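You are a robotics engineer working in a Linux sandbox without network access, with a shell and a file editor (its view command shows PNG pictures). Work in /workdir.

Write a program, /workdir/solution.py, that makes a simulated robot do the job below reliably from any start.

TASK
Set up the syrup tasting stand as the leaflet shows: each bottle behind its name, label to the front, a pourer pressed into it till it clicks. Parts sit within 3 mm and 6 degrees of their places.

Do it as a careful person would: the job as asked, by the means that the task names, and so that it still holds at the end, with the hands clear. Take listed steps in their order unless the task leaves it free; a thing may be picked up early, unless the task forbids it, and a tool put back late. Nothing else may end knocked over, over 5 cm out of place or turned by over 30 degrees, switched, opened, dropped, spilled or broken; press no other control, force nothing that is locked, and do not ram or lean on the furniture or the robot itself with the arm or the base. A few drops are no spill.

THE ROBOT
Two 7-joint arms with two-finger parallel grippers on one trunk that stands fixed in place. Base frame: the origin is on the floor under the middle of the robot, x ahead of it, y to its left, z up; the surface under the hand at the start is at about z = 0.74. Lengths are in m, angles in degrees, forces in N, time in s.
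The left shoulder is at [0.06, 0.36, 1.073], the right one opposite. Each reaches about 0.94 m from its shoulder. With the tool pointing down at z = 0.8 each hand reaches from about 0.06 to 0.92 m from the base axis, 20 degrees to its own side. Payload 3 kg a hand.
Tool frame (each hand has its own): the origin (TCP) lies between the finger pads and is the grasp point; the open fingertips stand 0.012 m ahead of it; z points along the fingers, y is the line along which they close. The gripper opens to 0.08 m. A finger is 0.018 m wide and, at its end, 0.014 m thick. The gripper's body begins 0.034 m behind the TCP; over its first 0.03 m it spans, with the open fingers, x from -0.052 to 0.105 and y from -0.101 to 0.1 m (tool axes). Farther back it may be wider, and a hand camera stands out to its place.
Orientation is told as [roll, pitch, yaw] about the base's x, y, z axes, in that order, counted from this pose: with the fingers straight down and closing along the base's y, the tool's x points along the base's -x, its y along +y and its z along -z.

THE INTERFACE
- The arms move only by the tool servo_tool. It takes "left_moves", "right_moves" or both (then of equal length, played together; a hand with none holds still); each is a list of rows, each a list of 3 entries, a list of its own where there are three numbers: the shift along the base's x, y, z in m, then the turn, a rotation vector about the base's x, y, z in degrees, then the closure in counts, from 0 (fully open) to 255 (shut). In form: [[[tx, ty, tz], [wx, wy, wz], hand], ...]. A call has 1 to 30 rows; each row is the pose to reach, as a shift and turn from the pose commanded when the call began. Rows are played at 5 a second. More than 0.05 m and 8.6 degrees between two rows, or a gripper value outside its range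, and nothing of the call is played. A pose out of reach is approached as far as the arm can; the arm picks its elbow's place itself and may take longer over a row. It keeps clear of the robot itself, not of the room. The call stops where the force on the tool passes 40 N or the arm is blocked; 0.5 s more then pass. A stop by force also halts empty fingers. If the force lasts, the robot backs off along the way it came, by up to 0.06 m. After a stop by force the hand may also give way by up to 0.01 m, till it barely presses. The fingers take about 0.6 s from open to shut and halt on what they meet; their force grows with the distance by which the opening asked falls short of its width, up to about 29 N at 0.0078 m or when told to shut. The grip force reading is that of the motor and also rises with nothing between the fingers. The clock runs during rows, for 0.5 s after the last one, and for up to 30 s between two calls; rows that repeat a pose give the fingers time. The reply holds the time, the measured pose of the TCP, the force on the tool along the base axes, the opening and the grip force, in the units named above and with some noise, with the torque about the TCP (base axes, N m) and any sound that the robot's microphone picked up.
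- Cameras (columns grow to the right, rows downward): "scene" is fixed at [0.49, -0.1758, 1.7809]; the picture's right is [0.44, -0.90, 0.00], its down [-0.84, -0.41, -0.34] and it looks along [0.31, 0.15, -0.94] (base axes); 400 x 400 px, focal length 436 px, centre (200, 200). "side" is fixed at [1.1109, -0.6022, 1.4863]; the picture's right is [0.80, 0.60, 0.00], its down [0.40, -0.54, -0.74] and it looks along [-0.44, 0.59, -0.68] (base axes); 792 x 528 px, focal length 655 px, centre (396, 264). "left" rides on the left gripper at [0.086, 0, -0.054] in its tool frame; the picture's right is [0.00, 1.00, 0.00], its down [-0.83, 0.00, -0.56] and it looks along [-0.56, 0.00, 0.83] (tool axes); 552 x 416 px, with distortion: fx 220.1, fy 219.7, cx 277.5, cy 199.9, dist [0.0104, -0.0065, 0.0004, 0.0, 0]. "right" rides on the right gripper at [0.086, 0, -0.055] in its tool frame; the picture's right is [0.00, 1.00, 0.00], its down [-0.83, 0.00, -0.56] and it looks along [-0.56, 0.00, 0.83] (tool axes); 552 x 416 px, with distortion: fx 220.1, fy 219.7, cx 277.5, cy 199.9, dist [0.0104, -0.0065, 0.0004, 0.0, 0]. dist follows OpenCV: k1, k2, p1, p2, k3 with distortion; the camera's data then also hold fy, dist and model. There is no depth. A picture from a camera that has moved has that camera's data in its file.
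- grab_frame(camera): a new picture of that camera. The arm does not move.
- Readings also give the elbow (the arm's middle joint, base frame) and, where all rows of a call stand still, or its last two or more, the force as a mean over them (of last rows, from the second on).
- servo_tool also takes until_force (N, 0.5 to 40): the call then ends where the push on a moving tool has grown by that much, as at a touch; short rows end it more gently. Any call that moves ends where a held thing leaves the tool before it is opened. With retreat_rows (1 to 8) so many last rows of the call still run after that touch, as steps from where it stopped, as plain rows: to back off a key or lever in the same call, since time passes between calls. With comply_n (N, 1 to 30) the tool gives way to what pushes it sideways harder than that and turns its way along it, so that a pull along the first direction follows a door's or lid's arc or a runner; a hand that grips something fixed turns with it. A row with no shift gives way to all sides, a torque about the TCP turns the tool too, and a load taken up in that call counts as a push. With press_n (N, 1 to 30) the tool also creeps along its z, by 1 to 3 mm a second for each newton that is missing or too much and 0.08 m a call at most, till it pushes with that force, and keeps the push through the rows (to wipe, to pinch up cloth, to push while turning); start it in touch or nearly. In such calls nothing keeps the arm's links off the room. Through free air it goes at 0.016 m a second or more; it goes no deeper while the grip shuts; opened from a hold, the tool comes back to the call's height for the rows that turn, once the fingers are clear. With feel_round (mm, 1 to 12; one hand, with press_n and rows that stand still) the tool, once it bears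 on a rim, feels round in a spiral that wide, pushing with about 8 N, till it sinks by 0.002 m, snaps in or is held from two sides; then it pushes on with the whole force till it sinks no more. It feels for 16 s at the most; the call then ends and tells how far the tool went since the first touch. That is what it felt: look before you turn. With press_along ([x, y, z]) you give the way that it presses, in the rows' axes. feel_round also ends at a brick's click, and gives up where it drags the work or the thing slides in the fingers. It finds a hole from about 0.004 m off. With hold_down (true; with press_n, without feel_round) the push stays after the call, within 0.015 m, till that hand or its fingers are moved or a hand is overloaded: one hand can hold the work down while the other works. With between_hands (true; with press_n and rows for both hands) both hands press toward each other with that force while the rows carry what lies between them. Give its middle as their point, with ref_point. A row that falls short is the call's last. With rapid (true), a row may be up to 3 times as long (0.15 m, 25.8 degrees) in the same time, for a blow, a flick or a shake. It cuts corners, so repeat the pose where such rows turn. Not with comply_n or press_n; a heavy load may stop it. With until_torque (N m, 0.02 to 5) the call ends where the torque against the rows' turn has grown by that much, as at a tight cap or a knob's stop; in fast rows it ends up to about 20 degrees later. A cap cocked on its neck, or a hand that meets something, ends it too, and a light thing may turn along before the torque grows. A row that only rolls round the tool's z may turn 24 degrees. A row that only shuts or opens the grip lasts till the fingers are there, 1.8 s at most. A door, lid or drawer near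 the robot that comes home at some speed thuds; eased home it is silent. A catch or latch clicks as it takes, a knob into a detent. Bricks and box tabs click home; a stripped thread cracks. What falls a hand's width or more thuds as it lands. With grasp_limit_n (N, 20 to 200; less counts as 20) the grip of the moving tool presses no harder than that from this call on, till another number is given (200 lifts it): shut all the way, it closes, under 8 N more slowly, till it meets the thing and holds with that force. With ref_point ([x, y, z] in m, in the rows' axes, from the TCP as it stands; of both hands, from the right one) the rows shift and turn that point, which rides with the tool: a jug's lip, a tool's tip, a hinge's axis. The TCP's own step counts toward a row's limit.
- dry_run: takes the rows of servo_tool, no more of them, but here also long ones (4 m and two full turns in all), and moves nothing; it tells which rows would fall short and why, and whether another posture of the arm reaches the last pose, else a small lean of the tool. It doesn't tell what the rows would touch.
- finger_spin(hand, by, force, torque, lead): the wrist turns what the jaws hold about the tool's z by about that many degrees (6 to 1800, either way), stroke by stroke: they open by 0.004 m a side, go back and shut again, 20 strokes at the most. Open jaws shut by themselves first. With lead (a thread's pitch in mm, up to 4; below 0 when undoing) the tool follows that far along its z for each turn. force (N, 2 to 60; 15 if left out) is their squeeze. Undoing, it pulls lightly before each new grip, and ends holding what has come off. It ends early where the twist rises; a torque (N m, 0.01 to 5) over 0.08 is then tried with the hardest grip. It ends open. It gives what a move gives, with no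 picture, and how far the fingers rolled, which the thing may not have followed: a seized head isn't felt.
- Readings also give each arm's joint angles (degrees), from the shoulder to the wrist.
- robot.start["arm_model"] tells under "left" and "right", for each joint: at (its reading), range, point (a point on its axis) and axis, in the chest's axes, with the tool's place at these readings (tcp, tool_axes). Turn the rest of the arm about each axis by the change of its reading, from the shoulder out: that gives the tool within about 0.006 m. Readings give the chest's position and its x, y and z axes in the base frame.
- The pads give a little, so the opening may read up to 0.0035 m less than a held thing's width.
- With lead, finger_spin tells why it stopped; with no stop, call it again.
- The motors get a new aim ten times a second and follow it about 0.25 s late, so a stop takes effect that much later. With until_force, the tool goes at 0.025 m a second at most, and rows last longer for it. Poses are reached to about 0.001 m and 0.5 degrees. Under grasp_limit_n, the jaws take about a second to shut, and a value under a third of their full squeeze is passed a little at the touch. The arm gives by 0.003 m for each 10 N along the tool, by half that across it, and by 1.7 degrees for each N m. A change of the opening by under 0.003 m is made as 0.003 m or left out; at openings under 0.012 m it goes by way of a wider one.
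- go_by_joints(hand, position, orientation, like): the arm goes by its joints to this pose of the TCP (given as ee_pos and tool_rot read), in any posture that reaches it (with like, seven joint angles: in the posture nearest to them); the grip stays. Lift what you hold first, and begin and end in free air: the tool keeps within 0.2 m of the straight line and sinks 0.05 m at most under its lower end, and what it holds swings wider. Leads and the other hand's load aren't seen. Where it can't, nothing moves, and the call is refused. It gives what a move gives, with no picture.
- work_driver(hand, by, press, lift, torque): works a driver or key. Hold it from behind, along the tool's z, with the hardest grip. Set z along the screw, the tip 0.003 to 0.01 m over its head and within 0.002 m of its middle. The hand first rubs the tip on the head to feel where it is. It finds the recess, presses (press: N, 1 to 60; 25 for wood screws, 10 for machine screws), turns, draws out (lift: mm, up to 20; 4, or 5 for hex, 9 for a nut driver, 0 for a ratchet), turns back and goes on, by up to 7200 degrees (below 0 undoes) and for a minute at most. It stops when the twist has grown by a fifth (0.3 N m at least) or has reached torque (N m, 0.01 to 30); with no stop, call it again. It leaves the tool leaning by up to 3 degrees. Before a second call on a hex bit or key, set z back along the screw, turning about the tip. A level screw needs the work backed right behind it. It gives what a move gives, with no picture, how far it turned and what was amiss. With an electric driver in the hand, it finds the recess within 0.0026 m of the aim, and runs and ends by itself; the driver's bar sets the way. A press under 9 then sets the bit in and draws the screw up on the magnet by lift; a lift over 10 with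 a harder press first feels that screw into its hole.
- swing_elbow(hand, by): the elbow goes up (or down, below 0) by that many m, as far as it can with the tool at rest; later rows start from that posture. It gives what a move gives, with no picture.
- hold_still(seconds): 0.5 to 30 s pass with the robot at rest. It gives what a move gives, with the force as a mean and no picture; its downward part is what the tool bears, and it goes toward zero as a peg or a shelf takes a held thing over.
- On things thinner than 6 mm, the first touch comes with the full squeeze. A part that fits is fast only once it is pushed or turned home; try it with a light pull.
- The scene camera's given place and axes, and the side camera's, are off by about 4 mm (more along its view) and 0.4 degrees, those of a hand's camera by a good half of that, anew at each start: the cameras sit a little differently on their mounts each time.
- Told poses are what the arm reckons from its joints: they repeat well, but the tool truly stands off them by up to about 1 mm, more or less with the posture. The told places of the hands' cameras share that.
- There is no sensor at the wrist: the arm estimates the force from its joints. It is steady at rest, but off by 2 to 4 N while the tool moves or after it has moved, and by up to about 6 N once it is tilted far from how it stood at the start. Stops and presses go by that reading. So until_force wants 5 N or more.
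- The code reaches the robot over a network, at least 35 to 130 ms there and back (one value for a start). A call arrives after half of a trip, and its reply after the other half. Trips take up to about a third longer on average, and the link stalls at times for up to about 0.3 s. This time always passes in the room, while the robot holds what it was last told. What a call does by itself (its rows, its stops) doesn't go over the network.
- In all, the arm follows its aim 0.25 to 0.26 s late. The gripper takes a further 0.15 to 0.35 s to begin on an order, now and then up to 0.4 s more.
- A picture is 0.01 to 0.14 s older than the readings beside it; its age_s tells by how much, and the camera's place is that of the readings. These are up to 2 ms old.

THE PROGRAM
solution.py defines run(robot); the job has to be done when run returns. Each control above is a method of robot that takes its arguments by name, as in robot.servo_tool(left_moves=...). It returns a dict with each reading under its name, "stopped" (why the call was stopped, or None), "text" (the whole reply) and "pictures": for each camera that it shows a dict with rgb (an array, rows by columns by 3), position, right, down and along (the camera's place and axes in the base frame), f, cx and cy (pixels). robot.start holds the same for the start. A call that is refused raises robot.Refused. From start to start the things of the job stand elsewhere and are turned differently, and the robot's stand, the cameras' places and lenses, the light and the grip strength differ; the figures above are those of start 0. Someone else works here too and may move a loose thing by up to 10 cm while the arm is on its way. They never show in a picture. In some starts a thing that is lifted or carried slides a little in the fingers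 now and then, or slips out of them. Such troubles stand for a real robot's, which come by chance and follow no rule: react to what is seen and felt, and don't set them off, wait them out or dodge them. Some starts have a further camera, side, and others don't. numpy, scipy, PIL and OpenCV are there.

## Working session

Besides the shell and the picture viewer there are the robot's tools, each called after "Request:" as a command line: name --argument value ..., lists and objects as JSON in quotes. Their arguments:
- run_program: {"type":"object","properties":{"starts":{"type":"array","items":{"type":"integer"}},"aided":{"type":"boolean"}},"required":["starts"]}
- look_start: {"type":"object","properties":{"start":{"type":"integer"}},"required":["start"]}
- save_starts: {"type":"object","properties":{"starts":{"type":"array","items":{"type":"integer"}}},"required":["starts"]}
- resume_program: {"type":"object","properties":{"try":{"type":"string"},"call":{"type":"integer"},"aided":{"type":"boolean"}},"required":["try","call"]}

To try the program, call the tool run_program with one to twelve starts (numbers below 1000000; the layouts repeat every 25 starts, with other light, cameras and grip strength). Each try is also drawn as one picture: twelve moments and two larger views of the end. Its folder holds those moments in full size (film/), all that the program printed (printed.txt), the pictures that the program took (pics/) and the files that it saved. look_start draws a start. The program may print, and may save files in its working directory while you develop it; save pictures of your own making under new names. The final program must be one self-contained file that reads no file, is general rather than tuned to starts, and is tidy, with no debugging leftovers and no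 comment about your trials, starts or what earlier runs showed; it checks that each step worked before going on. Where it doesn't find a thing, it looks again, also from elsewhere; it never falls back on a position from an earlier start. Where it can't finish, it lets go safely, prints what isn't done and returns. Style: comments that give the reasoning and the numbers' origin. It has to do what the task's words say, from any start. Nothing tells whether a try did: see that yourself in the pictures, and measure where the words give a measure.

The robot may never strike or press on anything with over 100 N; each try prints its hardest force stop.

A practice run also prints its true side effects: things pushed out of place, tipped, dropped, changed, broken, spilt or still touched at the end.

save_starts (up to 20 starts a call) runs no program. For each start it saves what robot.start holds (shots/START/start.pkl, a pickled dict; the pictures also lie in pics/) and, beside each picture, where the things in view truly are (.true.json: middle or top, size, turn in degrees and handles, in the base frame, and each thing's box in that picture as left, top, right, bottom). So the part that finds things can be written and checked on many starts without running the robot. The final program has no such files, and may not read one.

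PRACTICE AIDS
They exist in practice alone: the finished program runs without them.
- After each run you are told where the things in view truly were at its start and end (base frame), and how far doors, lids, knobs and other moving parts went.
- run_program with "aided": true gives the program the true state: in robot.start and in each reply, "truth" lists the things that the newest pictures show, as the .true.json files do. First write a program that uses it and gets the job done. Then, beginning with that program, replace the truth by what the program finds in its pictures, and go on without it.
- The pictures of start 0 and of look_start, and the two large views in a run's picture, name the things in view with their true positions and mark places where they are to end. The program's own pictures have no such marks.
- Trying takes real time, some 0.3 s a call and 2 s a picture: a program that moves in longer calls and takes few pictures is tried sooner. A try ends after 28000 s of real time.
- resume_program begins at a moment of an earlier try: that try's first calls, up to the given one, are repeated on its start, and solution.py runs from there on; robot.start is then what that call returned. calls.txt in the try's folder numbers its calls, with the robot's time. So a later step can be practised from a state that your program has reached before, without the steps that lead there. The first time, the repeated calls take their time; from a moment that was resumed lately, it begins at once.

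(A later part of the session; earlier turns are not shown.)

```bash
cd /workdir && cat src/50_hand.py && sed -n 1,260p src/60_plan.py
```

```text
# ---------------------------------------------------------------- the arms

TOOL_DOWN = np.diag([-1.0, 1.0, -1.0, 1.0])
# The hand cameras' places and axes in the tool frame, as the robot tells them.
MOUNTS = {'left': (85.5, 0, -54.3), 'right': (85.6, 0, -55.5)}
MOUNT_AXES = np.array([[0, -0.8268, -0.5625, 0], [1, 0, 0, 0], [0, -0.5625, 0.8268, 0], [0, 0, 0, 1]])
WIDE = 80.0
ABOVE_BOTTLES = TABLE + 115
STAND_OFF = ABOVE_BOTTLES + 12  # the TCP's least height for a first look at a thing to take
TOUCH = 7.0  # N; the force reading wanders by up to 4 N on the move


class Setback(Exception):
    """Something did not go as planned; looking again may put it right."""


def tool_pose(at, yaw=0.0, pitch=0.0, roll=0.0):
    """Fingers down, then leaning about the line of closing (pitch) or across it (roll), then turned."""
    return standing(*at, yaw) @ frame(turn=(roll, pitch, 0)) @ TOOL_DOWN


def way_up(tool):
    """The steepest way that slides the fingers along what is between them."""
    return square_to(tool[:3, 1], Z)


class Hand(Part):
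    """One arm with its gripper and camera. What it carries is held by `jaws`, which take up any slide."""

    def __init__(self, robot, name):
        super().__init__(name, None)
        self.robot, self.side = robot, 1 if name == 'left' else -1
        self.shoulder = 1000 * np.add(robot.start['arm_model'][name]['point'][0], robot.start['chest position'])
        self.camera, self.mount = Camera(3.0, 0.25), frame(MOUNTS[name]) @ MOUNT_AXES
        self.jaws, self.load, self.grasp = Part('jaws', None, np.eye(4), self), None, None
        self.park = tool_pose((530, 560 * self.side, 1050))
        self.clicked = False
        self._read(robot.start)
        self.aim, self.asked = self.pose, self.opening

    def _read(self, reply):
        roll, pitch, yaw = reply[f'{self.name}_tool_rot']
        self.put(standing(*1000 * np.array(reply[f'{self.name}_ee_pos']), yaw)
                 @ frame(turn=pitch * Y) @ frame(turn=roll * X) @ TOOL_DOWN)
        self.opening, self.push = 1000 * reply[f'{self.name}_grip_width'], reply[f'{self.name}_force'][2]
        self.elbow = 1000 * np.array(reply[f'{self.name}_elbow'])
        self.clicked |= any(line.startswith('heard') and ('snap' in line or 'click' in line)
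                            for line in reply['text'].splitlines())

    def _arm(self, poses):
        """Where the wrist lies, how the forearm points and the last joint's angle, with the elbow at its top.

        From the robot's arm model: the wrist is 207 behind the TCP and 88 to the side that the forearm
        comes from; the links are 327 and 393 long, and the forearm's axis is 12 steeper than its link."""
        axes = poses[:, :3, 2]
        flanges = poses[:, :3, 3] - 207 * axes
        forearms = (flanges - self.shoulder) * (1, 1, 0)
        for _ in range(5):
            wrists = flanges - 88 * square_to(axes, forearms)
            reach, length = unit(wrists - self.shoulder), norm(wrists - self.shoulder)[:, None]
            bend = np.arccos(np.clip((length ** 2 + 393 ** 2 - 327 ** 2) / (2 * 393 * length), -1, 1)) + np.radians(12)
            forearms = reach * np.cos(bend) - square_to(reach, Z) * np.sin(bend)
        x, y, _ = np.einsum('pi,pij->jp', forearms, poses[:, :3, :3])
        return wrists, forearms, wrap(self.side * np.degrees(np.arctan2(-y, -x)) + 45) - 45

    def strain(self, poses):
        """0 for an easy pose, toward 1 near the arm's limits, infinite beyond them."""
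        poses = np.reshape(poses, (-1, 4, 4))
        (wrists, forearms, twists), axes = self._arm(poses), poses[:, :3, 2]
        strain = np.max([
            (norm(wrists - self.shoulder) - 685) / 25,  # stretched out, the arm is 719 long
            (np.abs(twists + 45) - 130) / 17,  # the last joint spans -209 to 119, less what the elbow's swing takes
            (25 - angle(forearms, axes)) / 15,  # with the tool in line with the forearm, the wrist flips
            (angle(square_to(forearms, axes), square_to(forearms, -Z)) - 80) / 30], 0)  # the forearm's roll
        return np.where(strain > 1, np.inf, np.maximum(strain, 0))

    def effort(self, poses):
        """The cost of working at each of the poses, with room to rise from them."""
        lean = angle(poses[:, :3, 2], -Z)
        raised = poses.copy()
        raised[:, 2, 3] = np.maximum(poses[:, 2, 3] + 55, STAND_OFF)
        strain = np.maximum(self.strain(poses), self.strain(raised))
        return np.where(lean < 70, 0.5 * (lean / 20) ** 1.5 + 1.2 * strain, np.inf)

    def body(self, poses, opening):
        """The boxes of fingers, hand, wrist and forearm at each of the poses."""
        return (finger_boxes(opening) + HAND).at(poses) + self.forearm(poses)

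    def forearm(self, poses):
        poses = np.reshape(poses, (-1, 4, 4))
        wrists, forearms, _ = self._arm(poses)

        def at_wrists(back, up):
            frames = poses.copy()
            frames[:, :3] = np.stack([back, np.cross(up, back), up, wrists], 2)
            return frames

        return (WRIST.at(at_wrists(square_to(poses[:, :3, 2], -forearms), -poses[:, :3, 2]))
                + FOREARMS[self.name].at(at_wrists(-forearms, square_to(forearms, Z))))

    def coordinates(self, pose):
        """A pose as x, y, z, yaw, pitch and roll, with the yaw unwound to suit the last joint."""
        upright = pose @ TOOL_DOWN
        lean = unit(np.cross(upright[2, :3], Z)) * lean_of(upright)
        x, y, _ = pose[:3, 3] - self.shoulder
        roughly = np.degrees(np.arctan2(y, x)) + self.side * self._arm(pose[None])[2][0]
        yaw = roughly + wrap(yaw_of(upright @ frame(turn=-lean)) - roughly)
        return np.array([*pose[:3, 3], yaw, lean[1], lean[0]])

    @staticmethod
    def between(start, end, step, turn, ease=False):
        """Poses from one set of coordinates to another, at most a step and a turn apart."""
        count = int(np.ceil(max(norm(end[:3] - start[:3]) / step, np.abs(end[3:] - start[3:]).sum() / turn, 1)))
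        # Half steps at both ends spare the load a jerk.
        shares = np.r_[(np.arange(count) + 0.5) / count, 1] if ease else (np.arange(count) + 1) / count
        return [tool_pose(at[:3], *at[3:]) for at in start + shares[:, None] * (end - start)]

    def play(self, poses, **options):
        """Pass through the poses, five a second. False if the arm was stopped or fell short."""
        closure = int(np.clip(round(255 * (1 - self.asked / WIDE)), 0, 255))
        for first in range(0, len(poses), 22):
            chunk = poses[first:first + 22]
            rows = [[((pose - self.aim)[:3, 3] / 1000).tolist(), rotation_vector(pose @ inverse(self.aim)).tolist(),
                     closure] for pose in chunk]
            width, reply = self.opening, self.robot.servo_tool(**{f'{self.name}_moves': rows}, **options)
            self._read(reply)
            # A press holds the tool back by 3 mm for each 10 N; more than that is a shortfall.
            behind = norm((self.pose - chunk[-1])[:3, 3]) > 7 + 0.4 * abs(self.push)
            self.aim = self.pose if reply['stopped'] or behind else chunk[-1]
            if self.load and (self.opening < width - 2.5 or 'left the tool' in (reply['stopped'] or '')):
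                # The arm runs on for about three rows before a slip stops it.
                row = norm((np.array(chunk) - self.pose)[:, :3, 3]).argmin()
                self._slipped(chunk[max(row - 3, 0)])
            if reply['stopped'] or behind:
                return False
        return True

    def _slipped(self, tool):
        """The fingers have either shut on nothing, or caught the part at another place."""
        self._read(self.robot.hold_still(seconds=1))
        if self.opening > 1.5:
            raise Setback(f'the {self.load.name} slid through the fingers')
        dropped, self.load = self.load, None
        dropped.put(flat(tool @ inverse(self.pose) @ dropped.pose))
        dropped.lost = True
        raise Setback(f'the {dropped.name} slipped out of the fingers')

    def carry(self, part, pose):
        """Note that a part is in the fingers. The jaws' z points the way in which it would slide."""
        down, across = -way_up(self.pose), self.pose[:3, 1]
        jaws = self.pose.copy()
        jaws[:3, :3] = np.stack([np.cross(across, down), across, down], 1)
        self.jaws.put(jaws, self)
        part.put(pose, self.jaws)
        self.load = part

    @property
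    def parked(self):
        return norm((self.pose - self.park)[:3, 3]) < 10

    @property
    def carried(self):
        """The boxes of the load in the tool frame."""
        return self.load.boxes.at(inverse(self.pose)) if self.load else Boxes()

    def go(self, pose, step=40.0, turn=7.5, **options):
        """Go straight to a pose and settle there."""
        poses = self.between(self.coordinates(self.aim), self.coordinates(pose), step, turn, ease=True)
        return self.play(poses + poses[-1:], **options)

    def press(self, force, **options):
        """Push straight down with a force for two seconds, then take the load off again."""
        self.play([self.aim] * 10, press_n=force, press_along=[0, 0, -1], **options)
        self.ease_off()

    def ease_off(self):
        """Take the spring out of the arm, which gives 0.3 mm for each newton."""
        for _ in range(3):
            self.aim = self.pose
            if self.push > 3:
                self.play([shifted(self.aim, 0.3 * (self.push - 1) * Z)] * 2)

    def raise_elbow(self):
        """The elbow wanders sideways as the hand turns; the model of the forearm has it at the top."""
        sideways = unit(np.cross(Z, self._arm(self.pose[None])[0][0] - self.shoulder))
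        for _ in range(3):
            if abs((self.elbow - self.shoulder) @ sideways) > 70:
                self._read(self.robot.swing_elbow(hand=self.name, by=0.2))
                self.aim = self.pose

    def grip(self, opening):
        self.asked = opening
        self.play([self.aim])

    def look(self):
        """A picture from the hand's camera, which also tells the tool's pose at that moment."""
        picture = self.robot.grab_frame(camera=self.name)['pictures'][self.name]
        view = View(picture, self.camera)
        self.aim = self.local = view.told @ inverse(self.mount)
        view.hide((finger_boxes(self.opening) + BODY_EDGE).grown(1.5).at(self.pose))
        return view

    def calibrate(self, view):
        """The open pads stand at known places in their own camera's picture, which ties the camera to the TCP."""
        pads = Part('pads', pads_shape(), view.told @ inverse(self.mount))
        fit([view.unhidden()], [pads], {pads: (0.1, 0.1, 0.1, 0.05, 0.05, 0.05)}, [self.camera], (4, 3, 2, 2))


# ---------------------------------------------------------------- planning


class Grasp:
    """A way to hold a part: the tool's pose in the part's frame, the opening before and after, and a cost."""

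    def __init__(self, hold, opening, width, cost=0.0, stiff=True, tip=np.eye(4), flush=False):
        self.hold, self.opening, self.width, self.cost = hold, opening, width, cost
        self.stiff = stiff  # other grasps only serve to set a part down on the bare table
        self.tip = tip  # how the closing fingers tip the part over first
        self.flush = flush  # the fingertips have to go right down to what the part lies on


def dip(pitch):
    """How much lower than before a fingertip's corner comes when the tool leans."""
    return 9 * abs(np.sin(np.radians(pitch))) + 12 * (np.cos(np.radians(pitch)) - 1)


def grasps_from_above(name):
    """Leaning the tool about the line of closing adds reach and leaves the part upright."""
    slight, around, product = range(-20, 21, 10), range(0, 360, 30), itertools.product
    if name.endswith('bottle'):
        # The flat sides give a stiff hold. The neck suits any yaw, but the bottle can swing in it.
        return ([Grasp(tool_pose(69 * Z, yaw, pitch), 52, 38.5) for yaw, pitch in product(SQUARE, slight)]
                + [Grasp(tool_pose(95 * Z, yaw, pitch), 34, 20.8, 3, False) for yaw, pitch in product(around, slight)])
    if name == 'pourer':
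        # By the spout, the fingertips stand on the collar and press it home.
        return ([Grasp(tool_pose((41.5 + dip(pitch)) * Z, yaw, pitch), 16, 6)
                 for yaw, pitch in product((90, 270), slight)]
                + [Grasp(tool_pose(30 * Z, yaw), 33, 20.5, 2.5) for yaw in around])
    if name == 'post':
        return [Grasp(tool_pose(z * Z, yaw, pitch), 32, 17.5, (z - 152) / 50)
                for z, yaw, pitch in product((152, 163), SQUARE, range(-30, 31, 10))]
    if name == 'drip grid':
        # Leaning across the line of closing grips it askew, which is still good enough to bring it nearer.
        holds = list(product(range(-60, 61, 30), (0, 180), slight))
        return ([Grasp(tool_pose((x, 0, 20 + dip(pitch)), yaw, pitch), 42, 29.4, (x / 45) ** 2)
                 for x, yaw, pitch in holds]
                + [Grasp(tool_pose((x, 0, 21 + dip(pitch)), yaw, pitch, roll), 39, 30.5, 1.1 + (x / 45) ** 2, False)
                   for (x, yaw, pitch), roll in product(holds, (-11, 11))])
    if name == 'sign':
        # For more reach the sign is leant toward the robot, rest and all, about the rest's front edge.
        return [Grasp(tool_pose((x, 0, 42), yaw), 30 + 1.5 * lean, 3.5, (lean / 20) ** 1.5 + (x / 40) ** 2,
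                      tip=frame((0, -22, -5), lean * X) @ frame((0, 22, 5)))
                for x, yaw, lean in product((-40, 0, 40), (0, 180), (0, 6, 12, 17, 22))]
    # The base is slid by a rib between two pockets, an end wall, or the wall behind a pocket.
    walls = ([(x, 6, 90, 27, 15, 0) for x in (-84, -28, 28, 84)] + [(x, 6, 90, 40, 27.4, 0) for x in (-146, 146)]
             + [(x, 47, 0, 54, 41.5, 1.5) for x in POCKETS])
    return [Grasp(tool_pose((x, y, 28 + dip(pitch)), yaw + flip, pitch), opening, width, cost + (x / 110) ** 2)
            for (x, y, yaw, opening, width, cost), flip, pitch in product(walls, (0, 180), slight)]


def grasps_from_aside(name, pose):
    """For a part that has fallen over into that pose. Held at about 45 degrees, it can be stood up in one turn."""
    across_y, across_x = (0, 180), (90, 270)
    around = np.degrees(np.arctan2(pose[2, 1], pose[2, 0])) + np.add.outer(across_y, (0, -15, 15, -30, 30)).ravel()
    # Where it can be held: a pose on its axis, the width, the yaws, how far the TCP may be off the axis, and a cost.
    places = {
        'bottle': [(frame(z * Z), *hold) for z, *hold in (
            (62, 38.5, SQUARE, (4, 24), 0), (38, 38.5, SQUARE, (4, 24), 0.5), (90, 20.8, around, (2, 9), 3))],
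        'pourer': [(frame(18 * Z), 20.5, around, (1.5, 9), 0), (frame(38 * Z), 6, around, (2, 9), 2),
                   (frame((0, -3, 31), 90 * Y), 61, across_x, (2, 9), 2)],
        'post': [(frame((87.5 + z) * Z), 17.5, SQUARE, (3, 14), abs(z) / 30) for z in (0, -30, 30, -70, 70)],
        'grid': [(frame((x, 0, 8), 90 * Y), *side, abs(x) / 60) for x in (0, -50, 50, -100, 100)
                 for side in ((29.4, across_y, (7, 14)), (16, across_x, (6, 20)))],
        'sign': [(frame((x, 0, 30), 90 * Y), *side, abs(x) / 60) for x in (-40, 40, -80, 80, -120, 120)
                 for side in ((3.5, across_y, (12, 28)), (60, across_x, (12.5, 13)))]}
    grasps = []
    for place, width, yaws, (least, most), cost in places.get(name.split()[-1], ()):
        for yaw, pitch, side, spare in itertools.product(yaws, (30, 45, 65, 90, 115, 135), (-1, 1), (18, 10)):
            turned = place @ standing(0, 0, 0, yaw)
            hold, out = turned @ tool_pose(0 * X, 0, side * pitch), side * turned[:3, 0]
            if angle((pose @ hold)[:3, 2], -Z) < 70:
                sunk = TABLE + 2.2 - finger_boxes(width + spare).at(pose @ hold).limits()[0, 2]
                # Where something is in the way, the fingers reach less deep or open less wide.
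                for offset in np.arange(max(least, sunk / max(pose[2, :3] @ out, 0.1)), most, (most - least) / 3):
                    grasps.append(Grasp(shifted(hold, offset * out), width + spare, width,
                                        cost + (offset / most) ** 2 + 0.6 * (spare < 18), False,
                                        flush=name == 'sign' and width == 60))
    if name == 'pourer':
        # Jaws that come askew turn so light and short a part square as they close.
        for grasp, skew in itertools.product([g for g in grasps if g.opening == 38.5], (-40, -20, 20, 40)):
            tip = frame(18 * Z, skew * pose[2, :3]) @ frame(-18 * Z)
            grasps.append(Grasp(grasp.hold, 42, grasp.width, grasp.cost + abs(skew) / 15, False, tip))
    return grasps


class Seat:
    """A place for one of some parts, `depth` down in its holder; `turns` are the yaws at which it is right."""

    def __init__(self, name, parts, holder, local, depth, turns=(0,)):
        self.name, self.parts, self.holder = name, parts, holder
        self.local, self.depth, self.turns = local, depth, turns

    def pose(self, turn=0):
        return (self.holder.pose if self.holder else np.eye(4)) @ self.local @ standing(0, 0, 0, turn)

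    @property
    def part(self):
        return next((part for part in self.parts if part.seat is self), None)


Move = collections.namedtuple('Move', 'cost hand part grasp seat turn')
AWKWARD = 3.0  # the cost from which a move is worth a detour
HOVER = 22.0  # clearance above a part before taking it, and of a carried part above its seat


def backed_off(tool, boxes, way):
    """The tool, moved that way till its fingertips are well clear of the boxes."""
    return shifted(tool, (((boxes.corners() - tool[:3, 3]) @ way).max() + 12 + HOVER) * way)


class Planner:
    """Chooses grasps and ways that the arms can reach and that touch nothing."""

    def __init__(self, scene, hands):
        self.scene, self.hands = scene, hands
        names, base = {part.name for part in (scene.base, *scene.kit)}, scene.base
        self.from_above = {name: grasps_from_above(name) for name in names}
        self.random = np.random.default_rng(0)
        # Parts that cannot stand by themselves go back into their holders when they have to be put down.
        self.homes = {part: Seat(f'the {part.name} in its holder', [], part.holder, part.local,
                                 part.holder.shape.boxes.limits()[1, 2] - part.local[2, 3], (0, 180))
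                      for part in scene.kit if part.holder}
        # The leaflet's steps, in their order.
        self.steps = [
            [Seat('the drip grid in its trough', [scene.grid], base, standing(0, -43.5, 21), 5, (0, 180))],
            [Seat(f'the {bottle.name} in its pocket', [bottle], base, standing(x, 6, 13), 13)
             for bottle, x in zip(scene.bottles, POCKETS)],
            [Seat(f'a pourer in the {bottle.name}', scene.pourers, bottle, standing(0, 0, 83.5), 14.5)
             for bottle in scene.bottles],
            [Seat(f'the {side} post in its socket', scene.posts, base, standing(x, 50, 6), 20, (0, 180))
             for side, x in zip(('left', 'right'), SOCKETS)],
            [Seat('the sign in the posts', [scene.sign], base, standing(0, 50, 153), 28, (0, 180))]]

    def open_seats(self):
        """The empty seats of the first step that has any."""
        return next((seats for step in self.steps if (seats := [seat for seat in step if not seat.part])), [])

    def to_rescue(self):
        """The fallen parts that are due or lie close to something, the uppermost first: it may lie on the others."""
        due = [part for seat in self.open_seats() for part in seat.parts]
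        parts = [part for part in self.scene.astray() if part in due or part.boxes.gap(self.scene.obstacles(part)) < 20]
        return sorted(parts, key=lambda part: -part.boxes.limits()[:, 2].sum())

    def other(self, hand):
        return self.hands[hand is self.hands[0]]

    def carrier(self, part):
        return next((hand for hand in self.hands if part.within(hand)), None)

    def above(self, part, pose, tool):
        """The tool backed off from a part in that pose: along the fingers if it is in the air, else upward."""
        return backed_off(tool, part.shape.boxes.at(pose), -tool[:3, 2] if self.carrier(part) else way_up(tool))

    def pick_poses(self, part, grasp):
        """The tool at the grasp, and backed off from it."""
        low = part.pose @ grasp.tip @ grasp.hold
        return low, self.above(part, part.pose @ grasp.tip, low)

    def clearance(self, hand, grasp, low, high, own, others):
        """The room, up to 8, that the open hand has on its way down. The `own` boxes need only be missed."""
        body = hand.body([low + share * (high - low) for share in (0, 0.25, 0.5, 1)], grasp.opening)
        gap = body.gap(others, 8.0)
        return gap if gap < 2 or body.gap(own, 1.0) > (0.5 if grasp.stiff else -2) else 0.0

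    def ways_to_hold(self, part):
        """Hands and grasps for a part; for one that is carried, those that it is held with."""
        if hand := self.carrier(part):
            return {hand: [Grasp(inverse(part.pose) @ hand.pose, min(hand.opening + 12, WIDE), hand.opening,
                                 stiff=hand.grasp.stiff)]}
        odd = grasps_from_aside(part.name, part.pose) if part in self.scene.astray() else []
        return dict.fromkeys(self.hands, self.from_above[part.name] + odd)

    def ways_to_take(self, part):
        """Those of the ways to hold a part that there is reach and room for where it is."""
        others, ways = self.scene.obstacles(part) + TABLE_TOP, self.ways_to_hold(part)
        for hand, grasps in ways.items():
            if not part.within(hand):
                efforts = hand.effort(part.pose @ [grasp.tip @ grasp.hold for grasp in grasps])
                ways[hand] = [grasp for grasp, effort in zip(grasps, efforts) if np.isfinite(effort)
                              and self.clearance(hand, grasp, *self.pick_poses(part, grasp), part.boxes, others) >= 2]
        return {hand: grasps for hand, grasps in ways.items() if grasps}

    def best_move(self, part, seat, ways=None):
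        """The cheapest way to bring a part to a seat, or None."""
        options, held = [], self.carrier(part)
        for (hand, grasps), turn in itertools.product((ways or self.ways_to_hold(part)).items(), seat.turns):
            holds, tips = np.array([grasp.hold for grasp in grasps]), np.array([grasp.tip for grasp in grasps])
            efforts = hand.effort(seat.pose(turn) @ holds) + (0 if held else hand.effort(part.pose @ tips @ holds))
            options += [Move(grasp.cost + effort + turn / 600, hand, part, grasp, seat, turn)
                        for grasp, effort in zip(grasps, efforts)
                        if np.isfinite(effort) and (grasp.stiff or not seat.holder)]
        # The part itself, and the surface that it stands in, may come nearer than other things.
        best, near = None, seat.holder.boxes if seat.holder else Boxes()
        others = self.scene.obstacles(part, exactly=seat.holder) + TABLE_TOP
        for move in sorted(options, key=lambda move: move.cost):
            if best and move.cost >= best.cost:
                break
            hand, grasp, target = move.hand, move.grasp, seat.pose(move.turn)
            low = target @ grasp.hold
            gap = self.clearance(hand, grasp, low, shifted(low, (seat.depth + HOVER) * Z),
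                                 near + (Boxes() if held else part.shape.boxes.at(target)), others)
            if gap >= 2 and not held:
                gap = min(gap, self.clearance(hand, grasp, *self.pick_poses(part, grasp), near + part.boxes, others))
            cost = move.cost + 1.5 * ramp(gap, 6, 2)
            if gap >= 2 and (not best or cost < best.cost):
                best = move._replace(cost=cost)
        return best

    def can_take(self, part):
        return self.best_move(part, Seat('where it is', [], None, part.pose, 0)) is not None

    def next_move(self, seats):
        """An easy move for one of the seats, or else the least hard. With the seats that are furthest from
        the parts filled first, no part has to be carried over another."""
        best, store = None, np.mean([part.pose[:3, 3] for seat in seats for part in seat.parts if not part.seat], 0)
        for seat in sorted(seats, key=lambda seat: -norm(seat.pose()[:3, 3] - store)):
            for part in (part for part in seat.parts if part.known and not part.seat):
                move = self.best_move(part, seat)
                if move and move.cost < 1.2:
                    return move
                if move and (not best or move.cost < best.cost):
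                    best = move
        return best

    @contextlib.contextmanager
    def imagining(self):
        """Whatever is changed in the scene meanwhile is put back."""
        saved = [dict(vars(part)) for part in self.scene.parts]
        try:
            yield
        finally:
            for part, state in zip(self.scene.parts, saved):
                vars(part).update(state)

    def set_aside(self, part, keep_free=Boxes(), rest=np.eye(4), onward=None, near=None):
        """A move to a free spot on the table, where the part is to rest in the given pose at any yaw.

        If it is to go on from there, `onward` gives the move for that, or None."""
        scene, rated, ways = self.scene, [], self.ways_to_take(part)
        spots = np.array(list(itertools.product(np.arange(scene.front_edge + 40, 820, 20), range(-560, 561, 20))))
        others = scene.obstacles(part) + scene.hazards() + keep_free
        low, high = part.shape.boxes.at(rest).limits()
        footprint = [(x, y, 0) for x, y in itertools.product(*np.linspace(low[:2], high[:2], 5).T)]
        for yaw in range(0, 360, 45):
            turned = standing(0, 0, TABLE, yaw)
            points = spots[:, None] + apply(turned, footprint)[:, :2]
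            room = np.minimum(others.room(points), scene.beyond_edge().room(points) + 10).min(1)
            costs = (norm(spots - (near or part.pose[:2, 3])) / 300 + np.abs(spots[:, 0] - 640) / 200
                     + 2 * ramp(room, 60, 30) + self.random.uniform(0, 0.2, len(spots)))
            rated += [(costs[k], shifted(turned @ rest, (*spots[k], 0))) for k in np.nonzero(room > 30)[0]]
        rated.sort(key=lambda entry: entry[0])

        def moves():
            # The best spots are much alike, so the search spreads out ever faster.
            for rank in np.unique(np.geomspace(1, len(rated), 160).astype(int)):
                cost, pose = rated[rank - 1]
                if move := self.best_move(part, Seat('a free spot', [], None, pose, 0), ways):
```

```bash
cd /workdir && sed -n 261,620p src/60_plan.py
```

```text
                    with self.imagining():
                        part.put(pose)
                        then = onward() if onward else move._replace(cost=0)
                    if then:
                        yield move._replace(cost=cost + move.cost + then.cost)

        return min(itertools.islice(moves(), 20 if ways and rated else 0), key=lambda move: move.cost, default=None)

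    def detour(self, part, seat):
        """A move that sets a part down where it is easier to take to its seat."""
        def onward():
            move = self.best_move(part, seat)
            return move if move and move.cost < AWKWARD else None

        return self.set_aside(part, onward=onward)

    def put_right(self, part, ways=None):
        """A move that brings a fallen or carried part to an open seat, or None."""
        moves = [self.best_move(part, seat, ways) for seat in self.open_seats() if part in seat.parts]
        return min(filter(None, moves), key=lambda move: move.cost, default=None)

    def put_away(self, part):
        """A move that gets a fallen or carried part upright in a safe place, or None."""
        return self.best_move(part, self.homes[part]) if part in self.homes else self.set_aside(part)

    def lay_aside(self, part):
        """A move that lays a part on the open table, where it can be taken in other ways and by either hand."""
        # Fingers that reach below the part have to let go of it a little above the table.
        rests = (shifted(part.shape.lying(part.pose), height * Z) for height in (0, 5, 10))
        return first(self.set_aside(part, part.boxes.grown(30), rest, near=(640, 0)) for rest in rests)

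    def takers(self, part, giver):
        """The grasps with which the other hand could take a part from the giver and go on, with their costs."""
        taker, rated = self.other(giver), []
        with self.imagining():
            part.put(part.pose, giver)
            for grasp in (grasp for grasp in self.from_above[part.name] if grasp.stiff and grasp.tip[2, 2] == 1):
                if part not in self.homes:
                    rated.append((grasp.cost + lean_of(grasp.hold @ TOOL_DOWN) / 20, grasp))
                elif move := self.put_right(part, {taker: [grasp]}):
                    rated.append((move.cost, grasp))
                elif move := self.best_move(part, self.homes[part], {taker: [grasp]}):
                    rated.append((move.cost + AWKWARD, grasp))
        return rated

    def meeting(self, part):
        """How to pass a part from hand to hand: the giver's move into the air and the taker's grasp, or None."""
        scene, pairs = self.scene, []
        for giver, grasps in self.ways_to_take(part).items():
            costs = [grasp.cost for grasp in grasps] + giver.effort(
                part.pose @ [grasp.tip @ grasp.hold for grasp in grasps])
            pairs += [(min(costs[k], 20) + cost, giver, grasps[k], taken)
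                      for cost, taken in self.takers(part, giver) for k in np.argsort(costs)[:150]]
        # Low over the bare table and well inside its edge, a part comes to least harm if it slips.
        spots = np.array(list(itertools.product(scene.front_edge + np.arange(60, 260, 60), range(-300, 301, 100),
                                                TABLE + np.arange(150, 340, 60))))
        others = scene.obstacles(part) + TABLE_TOP
        risks = ((spots[:, 2] - TABLE) / 150 + norm(spots - part.pose[:3, 3]) / 400
                 + ramp(scene.obstacles(part).room(spots[:, :2]), 120, 20) + ramp(spots[:, 0] - scene.front_edge, 160, 40))
        turns = [tool_pose((0, 0, 0), *angles) @ TOOL_DOWN
                 for angles in itertools.product((-30, 0, 30), (-20, 0), (-12, 0, 12))]
        places = (np.array([frame(spot) for spot in spots])[:, None] @ turns).reshape(-1, 4, 4)

        def plans():
            for cost, giver, held, taken in sorted(pairs, key=lambda pair: pair[0]):
                taker, holds = self.other(giver), (held.hold, taken.hold)
                # Each hand comes or goes along its fingers, and is wide open at the far end.
                ways = [[hold + share * (backed_off(hold, part.shape.boxes, -hold[:3, 2]) - hold)
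                         for share in (0, 0.2, 0.5, 1)] for hold in holds]
                tools = [(finger_boxes(grasp.opening) + HAND).at(way) + finger_boxes(WIDE).at(way[-1])
                         for grasp, way in zip((held, taken), ways)]
                gap = min(tools[0].gap(tools[1], 8), HAND.at(holds[0]).gap(HAND.at(holds[1])) / 3)
                if gap < 2 or angle(held.hold[:3, 2], taken.hold[:3, 2]) > 115:
                    continue
                # The two tools lean alike, each away from its own arm.
                up = -unit(held.hold[:3, 2] + taken.hold[:3, 2])
                left = square_to(up, giver.side * (apply(held.hold, -150 * Z) - apply(taken.hold, -150 * Z)))
                level = np.eye(4)
                level[:3, :3] = np.cross(left, up), left, up
                poses = places @ level @ frame(-(held.hold + taken.hold)[:3, 3] / 2)
                costs = np.repeat(risks, len(turns)) + giver.effort(poses @ holds[0]) + taker.effort(poses @ holds[1])
                for k in (k for k in np.argsort(costs)[:300] if np.isfinite(costs[k])):
                    arms = [hand.forearm(poses[k] @ way[::3]) for hand, way in zip((giver, taker), ways)]
                    bodies = [arm + tool.at(poses[k]) for arm, tool in zip(arms, tools)]
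                    if min((bodies[0] + bodies[1] + part.shape.boxes.at(poses[k])).gap(others),
                           arms[0].gap(bodies[1]), arms[1].gap(bodies[0])) >= 30:
                        yield Move(cost + costs[k] + 2 * ramp(gap, 6, 2), giver, part, held,
                                   Seat('the air', [], None, poses[k], 0), 0), taken
                        break

        return min(itertools.islice(plans(), 30), key=lambda plan: plan[0].cost, default=None)

    def make_room(self, part):
        """A move that takes away one of the things that keep the fingers from a part, or None."""
        scene, moves = self.scene, {}
        with self.imagining():
            for other in sorted(scene.kit, key=lambda other: other.boxes.gap(part.boxes, 120)):
                if other is part or len(scene.members(other)) > 1 or other.boxes.gap(part.boxes, 120) == 120:
                    continue
                # What is due anyway goes to its seat. Only a bottle or the grid can wait on the table.
                if other not in self.homes:
                    back = other.seat and functools.partial(self.best_move, other, other.seat)
                    moves[other] = self.set_aside(other, part.boxes.grown(100), onward=back)
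                elif not other.seat and other not in scene.unread:
                    moves[other] = self.put_right(other)
            # The nearest things are thought away till there is room; the last of them has to go.
            for other in filter(moves.get, moves):
                other.lost = True
                if self.ways_to_take(part):
                    return moves[other]
        return None

    def stroke(self, part):
        """How shut fingertips can drag a part to where it can be taken: part, hand, tool and shift; or None."""
        scene, random, bulk = self.scene, self.random, part.shape.boxes.halves.prod(1).argmax()
        others, pose, half = scene.obstacles(part) + TABLE_TOP, part.boxes.poses[bulk], part.boxes.halves[bulk]
        options, fallback = [], None
        for share, yaw, pitch, roll in random.uniform((-0.9, 0, -45, -20), (0.9, 360, 45, 20), (800, 4)):
            on_top = apply(pose, share * (half - half.min()) * (half == half.max())) + half.min() * Z
            tool = tool_pose(on_top, yaw, pitch, roll) @ frame(-12 * Z)
            for hand in self.hands:
                cost = abs(share) + abs(roll) / 20 + hand.effort(tool[None])[0]
                if (np.isfinite(cost) and hand.body([tool, shifted(tool, 25 * Z)], 0).gap(others) >= 3
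                        and hand.body(shifted(tool, 50 * Z), WIDE).gap(others) >= 6):
                    options.append((cost, hand, tool))
        options.sort(key=lambda option: option[0])
        middle, lying = part.boxes.limits().mean(0), part.shape.lying(part.pose)
        lying = standing(*middle[:2], TABLE, yaw_of(part.pose @ inverse(lying))) @ lying
        sinks = max(0, (middle - part.shape.boxes.at(lying).limits().mean(0))[2]) * Z
        for length, heading in itertools.product((50, 90, 140, 200, 25), random.permutation(range(0, 360, 20))):
            shift = apply(standing(0, 0, 0, heading), length * X)
            shifts, end = np.array([frame(share * shift) for share in np.linspace(0, 1, 9)]), shifted(lying, shift)
            boxes = part.shape.boxes.at(end)
            if (boxes.gap(scene.obstacles(part)) < 3 or boxes.gap(scene.beyond_edge()) < 20
                    or part.boxes.at(shifts).gap(others) < min(part.boxes.gap(others), 0) - 2):
                continue
            ways = ((hand, np.array([*shifts @ tool, shifted(tool, shift - sinks)])) for _, hand, tool in options[:80])
            stroke = first((part, hand, way[0], shift) for hand, way in ways
                           if np.isfinite(hand.strain(way)).all() and hand.body(way, 0).gap(others) >= 2)
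            with self.imagining():
                part.put(end)
                if stroke and sum(map(len, self.ways_to_take(part).values())) >= 10:
                    return stroke
            # Any other place is at least a new chance.
            fallback = fallback or stroke
        return fallback

    def rehearse(self, limit=np.inf):
        """The cost of the rest of the job. A seat out of reach counts the more, the sooner it is due."""
        cost, loose = 0.0, self.scene.loose()
        with self.imagining():
            while cost < limit and (seats := self.open_seats()):
                move = self.next_move(seats)
                if not move:
                    seat = seats[0]
                    part = next(part for part in seat.parts if not part.seat)
                    # A part that can be taken at all can be set aside and taken anew.
                    spare = part.lost or part in loose and self.can_take(part)
                    part.put(seat.pose())
                    move = spare and self.best_move(part, seat)
                    cost += 2.5 if move else 30 if cost else 100
                if move:
                    part, seat, cost = move.part, move.seat, cost + move.cost
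                part.put(seat.pose(), seat.holder, seat)
        return cost

    def slides(self):
        """A lattice of base poses (x, y, yaw), the effort of sliding there, and each one's predecessor."""
        scene, here = self.scene, self.scene.base.pose
        axes = [at + step * np.arange(min(0, (low - at) // step), max(0, (high - at) // step) + 1)
                for at, step, low, high in ((here[0, 3], 12, scene.front_edge + 70, 930), (here[1, 3], 12, -270, 200),
                                            (wrap(yaw_of(here) + 90) - 90, 6, -200, 20))]
        lattice = np.stack(np.meshgrid(*axes, indexing='ij'), -1)
        footprint = np.array(list(itertools.product(np.linspace(-160, 160, 13), np.linspace(-68, 68, 6), [0])))
        spots = lattice[..., None, :2] + [apply(standing(0, 0, 0, yaw), footprint)[:, :2] for yaw in axes[2]]
        # Fixed things have to be passed; loose ones can be set aside first. A corner may overhang a little.
        fixed = np.minimum(scene.obstacles(scene.base, *scene.loose()).room(spots),
                           scene.beyond_edge().at(frame(-40 * X)).room(spots)).min(-1)
        loose = together(part.boxes for part in scene.loose()).room(spots).min(-1)
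        toll = 1 + (22 / np.maximum(fixed, 0.5)) ** 3 + 4 * ramp(loose, 25, 10)
        index, links = np.arange(toll.size).reshape(toll.shape), []
        for step in itertools.product((-1, 0, 1), repeat=3):
            ends = [index[tuple(slice(max(0, k * sign), size + min(0, k * sign)) for k, size in zip(step, toll.shape))]
                    for sign in (-1, 1)]
            links.append(np.reshape([12 * norm(np.array(step)) * toll.ravel()[ends[1]], *ends], (3, -1)))
        weights, *ends = np.hstack(links)
        start = norm(lattice - (*here[:2, 3], wrap(yaw_of(here) + 90) - 90)).argmin()
        graph = coo_matrix((weights, np.array(ends, int)), (toll.size, toll.size))
        return lattice.reshape(-1, 3), *dijkstra(graph, indices=start, return_predecessors=True)

    def base_way(self):
        """Poses through which to slide the base so that the rest of the job is easier, and what is in their way."""
        scene, base = self.scene, self.scene.base
        places, efforts, previous = self.slides()
        xs, ys, yaws = places.T
        cos, sin = np.cos(np.radians(yaws)), np.sin(np.radians(yaws))
        # At the end the base has to lie wholly on the table, best with a strip before it to catch what may fall.
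        strips = xs - 160 * np.abs(cos) - 68 * np.abs(sin) - scene.front_edge
        costs = 2 + efforts / 400 + np.maximum(8 - strips, 0) + 3 * ramp(strips, 80, 0)
        # For a first ranking, both arms should reach every pocket with the tool upright.
        ranks = costs + sum((np.maximum(np.hypot(xs + cos * x - hand.shoulder[0], ys + sin * x - hand.shoulder[1])
                                        - 775, 0) / 60) ** 1.5 for x in POCKETS for hand in self.hands)
        best, takeable = (self.rehearse(), None), set(filter(self.can_take, scene.loose()))
        for _ in range(25):
            goal = ranks.argmin()
            ranks[norm(places - places[goal]) < 25] = np.inf
            nodes = [goal]
            while previous[nodes[0]] >= 0:
                nodes.insert(0, previous[nodes[0]])
            way = [standing(x, y, TABLE, yaw) for x, y, yaw in places[nodes]]
            swept = base.shape.boxes.at(way)
            blockers = [part for part in scene.loose()
                        if swept.gap(part.boxes) < min(12, base.boxes.gap(part.boxes) - 1)]
            if len(way) < 2 or swept.gap(scene.obstacles(base, *scene.loose())) < 2 or not takeable >= {*blockers}:
                continue
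            with self.imagining():
                for part in blockers:
                    part.lost = True
                if sum(len(leg) for _, _, leg in self.handles(way)) == len(way) - 1:
                    base.put(way[-1])
                    cost = costs[goal] + self.rehearse(best[0] - costs[goal])
                    best = min(best, (cost, (way, blockers)), key=lambda entry: entry[0])
        return best[1]

    def handles(self, way):
        """Split the base's way into legs, each with the hand and grasp that get furthest along it."""
        base = self.scene.base
        others, poses, legs = self.scene.obstacles(base), np.array(way), []
        load = together(part.boxes for part in self.scene.members(base) if part is not base).at(inverse(base.pose))
        while len(poses) > 1 and len(legs) < 3:
            options = []
            for hand, grasp in itertools.product(self.hands, self.from_above[base.name]):
                efforts = np.maximum.accumulate(hand.effort(poses @ grasp.hold))
                options += [(grasp.cost + 1.6 * efforts[end] + 4 * (end < len(poses) - 1) - 6 * end / len(poses),
                             end, hand, grasp) for end in range(len(poses) - 1, 0, -3) if np.isfinite(efforts[end])]
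            for _, end, hand, grasp in sorted(options, key=lambda option: option[0])[:80]:
                tools = poses[:end + 1] @ grasp.hold
                if hand.body(grasp.hold, grasp.opening).gap(load) >= 3 and hand.body(
                        [*tools, shifted(tools[0], 40 * Z)], grasp.opening).gap(others) >= 8:
                    break
            else:
                break
            legs.append((hand, grasp, poses[1:end + 1]))
            poses = poses[end:]
        return legs

    def in_the_way(self, hand):
        """The boxes of the other hand, unless it stands aside."""
        other = self.other(hand)
        return Boxes() if other.parked else other.body(other.pose, other.opening)

    def ways(self, hand, goal):
        """Ways worth trying from where the hand is to a goal, as lists of coordinates."""
        random, (a, b) = self.random, map(hand.coordinates, (hand.aim, goal))

        def level(at, z, lean=1):
            return np.r_[at[:2], z, at[3], lean * at[4:]]

        yield [a, b]
        # Up, across and down. A long turn is easier on the wrist with the tool upright.
        for top, lean in itertools.product(max(a[2], b[2]) + np.arange(0, 260, 20), (1, 0.5, 0)):
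            yield [a, level(a, top, lean), level(b, top, lean), b]
        # A leaning hand comes and goes best along its fingers.
        for out, back in itertools.product((0, 60, 120), (0, 60, 120, 200)):
            yield [a, a - np.r_[out * hand.aim[:3, 2], 0, 0, 0], b - np.r_[back * goal[:3, 2], 0, 0, 0], b]
        for count, low in itertools.product((1, 2) * 150, (False, True) if hand.load else (False,)):
            vias = a + np.sort(random.uniform(-0.2, 1.2, (count, 6)).clip(0, 1), 0) * (b - a)
            vias += random.normal(0, (60, 45, 0, 15, 0, 0), (count, 6))
            vias[:, 2] += random.uniform(0, 200)
            vias[:, 4:] *= min(1, random.uniform(0, 3))
            if low:
                # Round things rather than over them, rising only next to the goal.
                z = min(a[2], b[2]) + max(0, random.uniform(-30, 70))
                vias = [level(a, max(a[2], z)), *(level(via, z) for via in vias),
                        level(vias[-1], max(b[2], z)), level(b, max(b[2], z))]
            yield [a, *vias, b]

    def route(self, hand, goal, margin):
        """The best of many tried ways that keeps the margin, as tool poses; None if none does."""
        start, carried = hand.aim, hand.carried
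        obstacles = self.scene.obstacles(hand) + self.scene.hazards() + self.in_the_way(hand) + TABLE_TOP

        def room(poses):
            return (hand.body(poses, hand.opening if hand.load else WIDE) + carried.at(poses)).gap(obstacles, margin)

        def near_ends(points):
            return [(norm(offsets) < 40) | (norm(offsets[:, :2]) < 1)
                    for offsets in (points - end[:3, 3] for end in (start, goal))]

        at_ends = room([start]), room([goal])
        if at_ends[1] < 2:
            return None
        hanging, rated = min(start[2, 3] - carried.at(start).corners()[..., 2].min(initial=start[2, 3] - 12), 200), []
        for way in self.ways(hand, goal):
            way = np.array([way[0], *(b for a, b in itertools.pairwise(way) if norm(b - a) > 0.01)])
            legs = np.diff(way, axis=0)
            points = way[:-1, None, :3] + legs[:, None, :3] * np.linspace(0.05, 0.95, 10)[:, None]
            x, _, z = (points - hanging * Z).T
            # The lower a load is carried, and the further from the table's edge, the less harm a fall does.
            # An empty hand stays above the bottles' height instead, since someone may move one at any time.
            risk = ((z - TABLE) / 40 * (1 + ramp(x - self.scene.front_edge, 170, 50)) if hand.load
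                    else 3 * ramp(z, ABOVE_BOTTLES, ABOVE_BOTTLES - 15) * norm(unit(legs[:, :3])[:, :2]))
            cost = (1 + risk.mean(0)) @ norm(legs[:, :3]) + np.abs(legs[:, 3:]).sum() + 40 * len(legs)
            rated.append((cost, way, points.reshape(-1, 3)))
        for _, way, points in sorted(rated, key=lambda entry: entry[0]):
            # A quick test of the lowest point alone rules most ways out.
            if obstacles.grown(margin - 1).contain(points[~np.any(near_ends(points), 0)] - hanging * Z).any():
                continue
            poses = np.array([start, *(pose for leg in itertools.pairwise(way) for pose in hand.between(*leg, 12, 5))])
            reached = np.isfinite(hand.strain(poses))
            # Next to its ends and straight above them, a way cannot be asked to have more room than they have.
            wanted = np.minimum(*(np.where(near, least, margin)
                                  for near, least in zip(near_ends(poses[:, :3, 3]), at_ends)))
            if reached[reached.argmax():].all() and all(
                    room(poses[wanted == least]) >= least - 0.5 for least in np.unique(wanted)[::-1]):
                return [tool_pose(at[:3], *at[3:]) for at in way[1:]] or [goal]
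        return None

    def vantages(self, points, normal, hands, earlier=(), gap=None):
        """Hands and tool poses from which the points would show well, facing `normal`, the best first.

        To look through a gap, the eye stays in the y-z plane of the `gap`'s pose."""
        middle, rated = np.mean(points, 0), []
        obstacles = self.scene.obstacles(*hands) + TABLE_TOP + together(
            hand.body(hand.pose, hand.opening) for hand in self.hands if hand.load and hand not in hands)
        # What the points lie in does not hide them.
        hides = ~obstacles.cut(middle, middle[None] + 0.01)[0]
        about, yaws, pitches = ((frame(middle), range(0, 360, 20), (0, 20)) if gap is None else
                                (frame(middle - gap[:3, 3]) @ gap, (90, 270), range(-10, 41, 10)))
        for hand, yaw, pitch, height, slant in itertools.product(
                hands, yaws, pitches, (140, 190, 250, 320) if gap is None else (70, 110, 150), (15, 28, 40)):
            eye = apply(about @ standing(0, 0, height, yaw), -height * np.tan(np.radians(slant + pitch)) * X)
            pose = about @ tool_pose((0, 0, 0), yaw, -pitch)
            pose[:3, 3] += eye - apply(pose, hand.mount[:3, 3])
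            if not hand.strain(pose)[0] < 0.7 or angle(pose[:3, 2], -Z) > 70 or eye[2] < middle[2] + 25:
                continue
            x, y, z = apply(inverse(pose @ hand.mount), points).T
            # The part of the picture that the fingers leave free.
            shown = (np.abs(x) < 1.1 * z) & (y < 0.22 * z) & (y > -0.8 * z) & ~(obstacles.cut(eye, points) & hides).any(1)
            facing = unit(eye - middle) @ normal if gap is None else abs(unit(eye - middle) @ normal)
            novelty = min([ramp(norm(eye - other), 0, 200) for other in earlier], default=1)
            score = shown.mean() ** 2 * novelty * min(facing, 0.65) / (norm(eye - middle) + 200)
            rated.append((score, hand, pose))
        obstacles += self.scene.hazards()
        for score, hand, pose in sorted(rated, key=lambda entry: -entry[0]):
            if score > 0 and (hand.body(pose, WIDE) + hand.carried.at(pose)).gap(obstacles) >= 20:
                yield hand, pose
```

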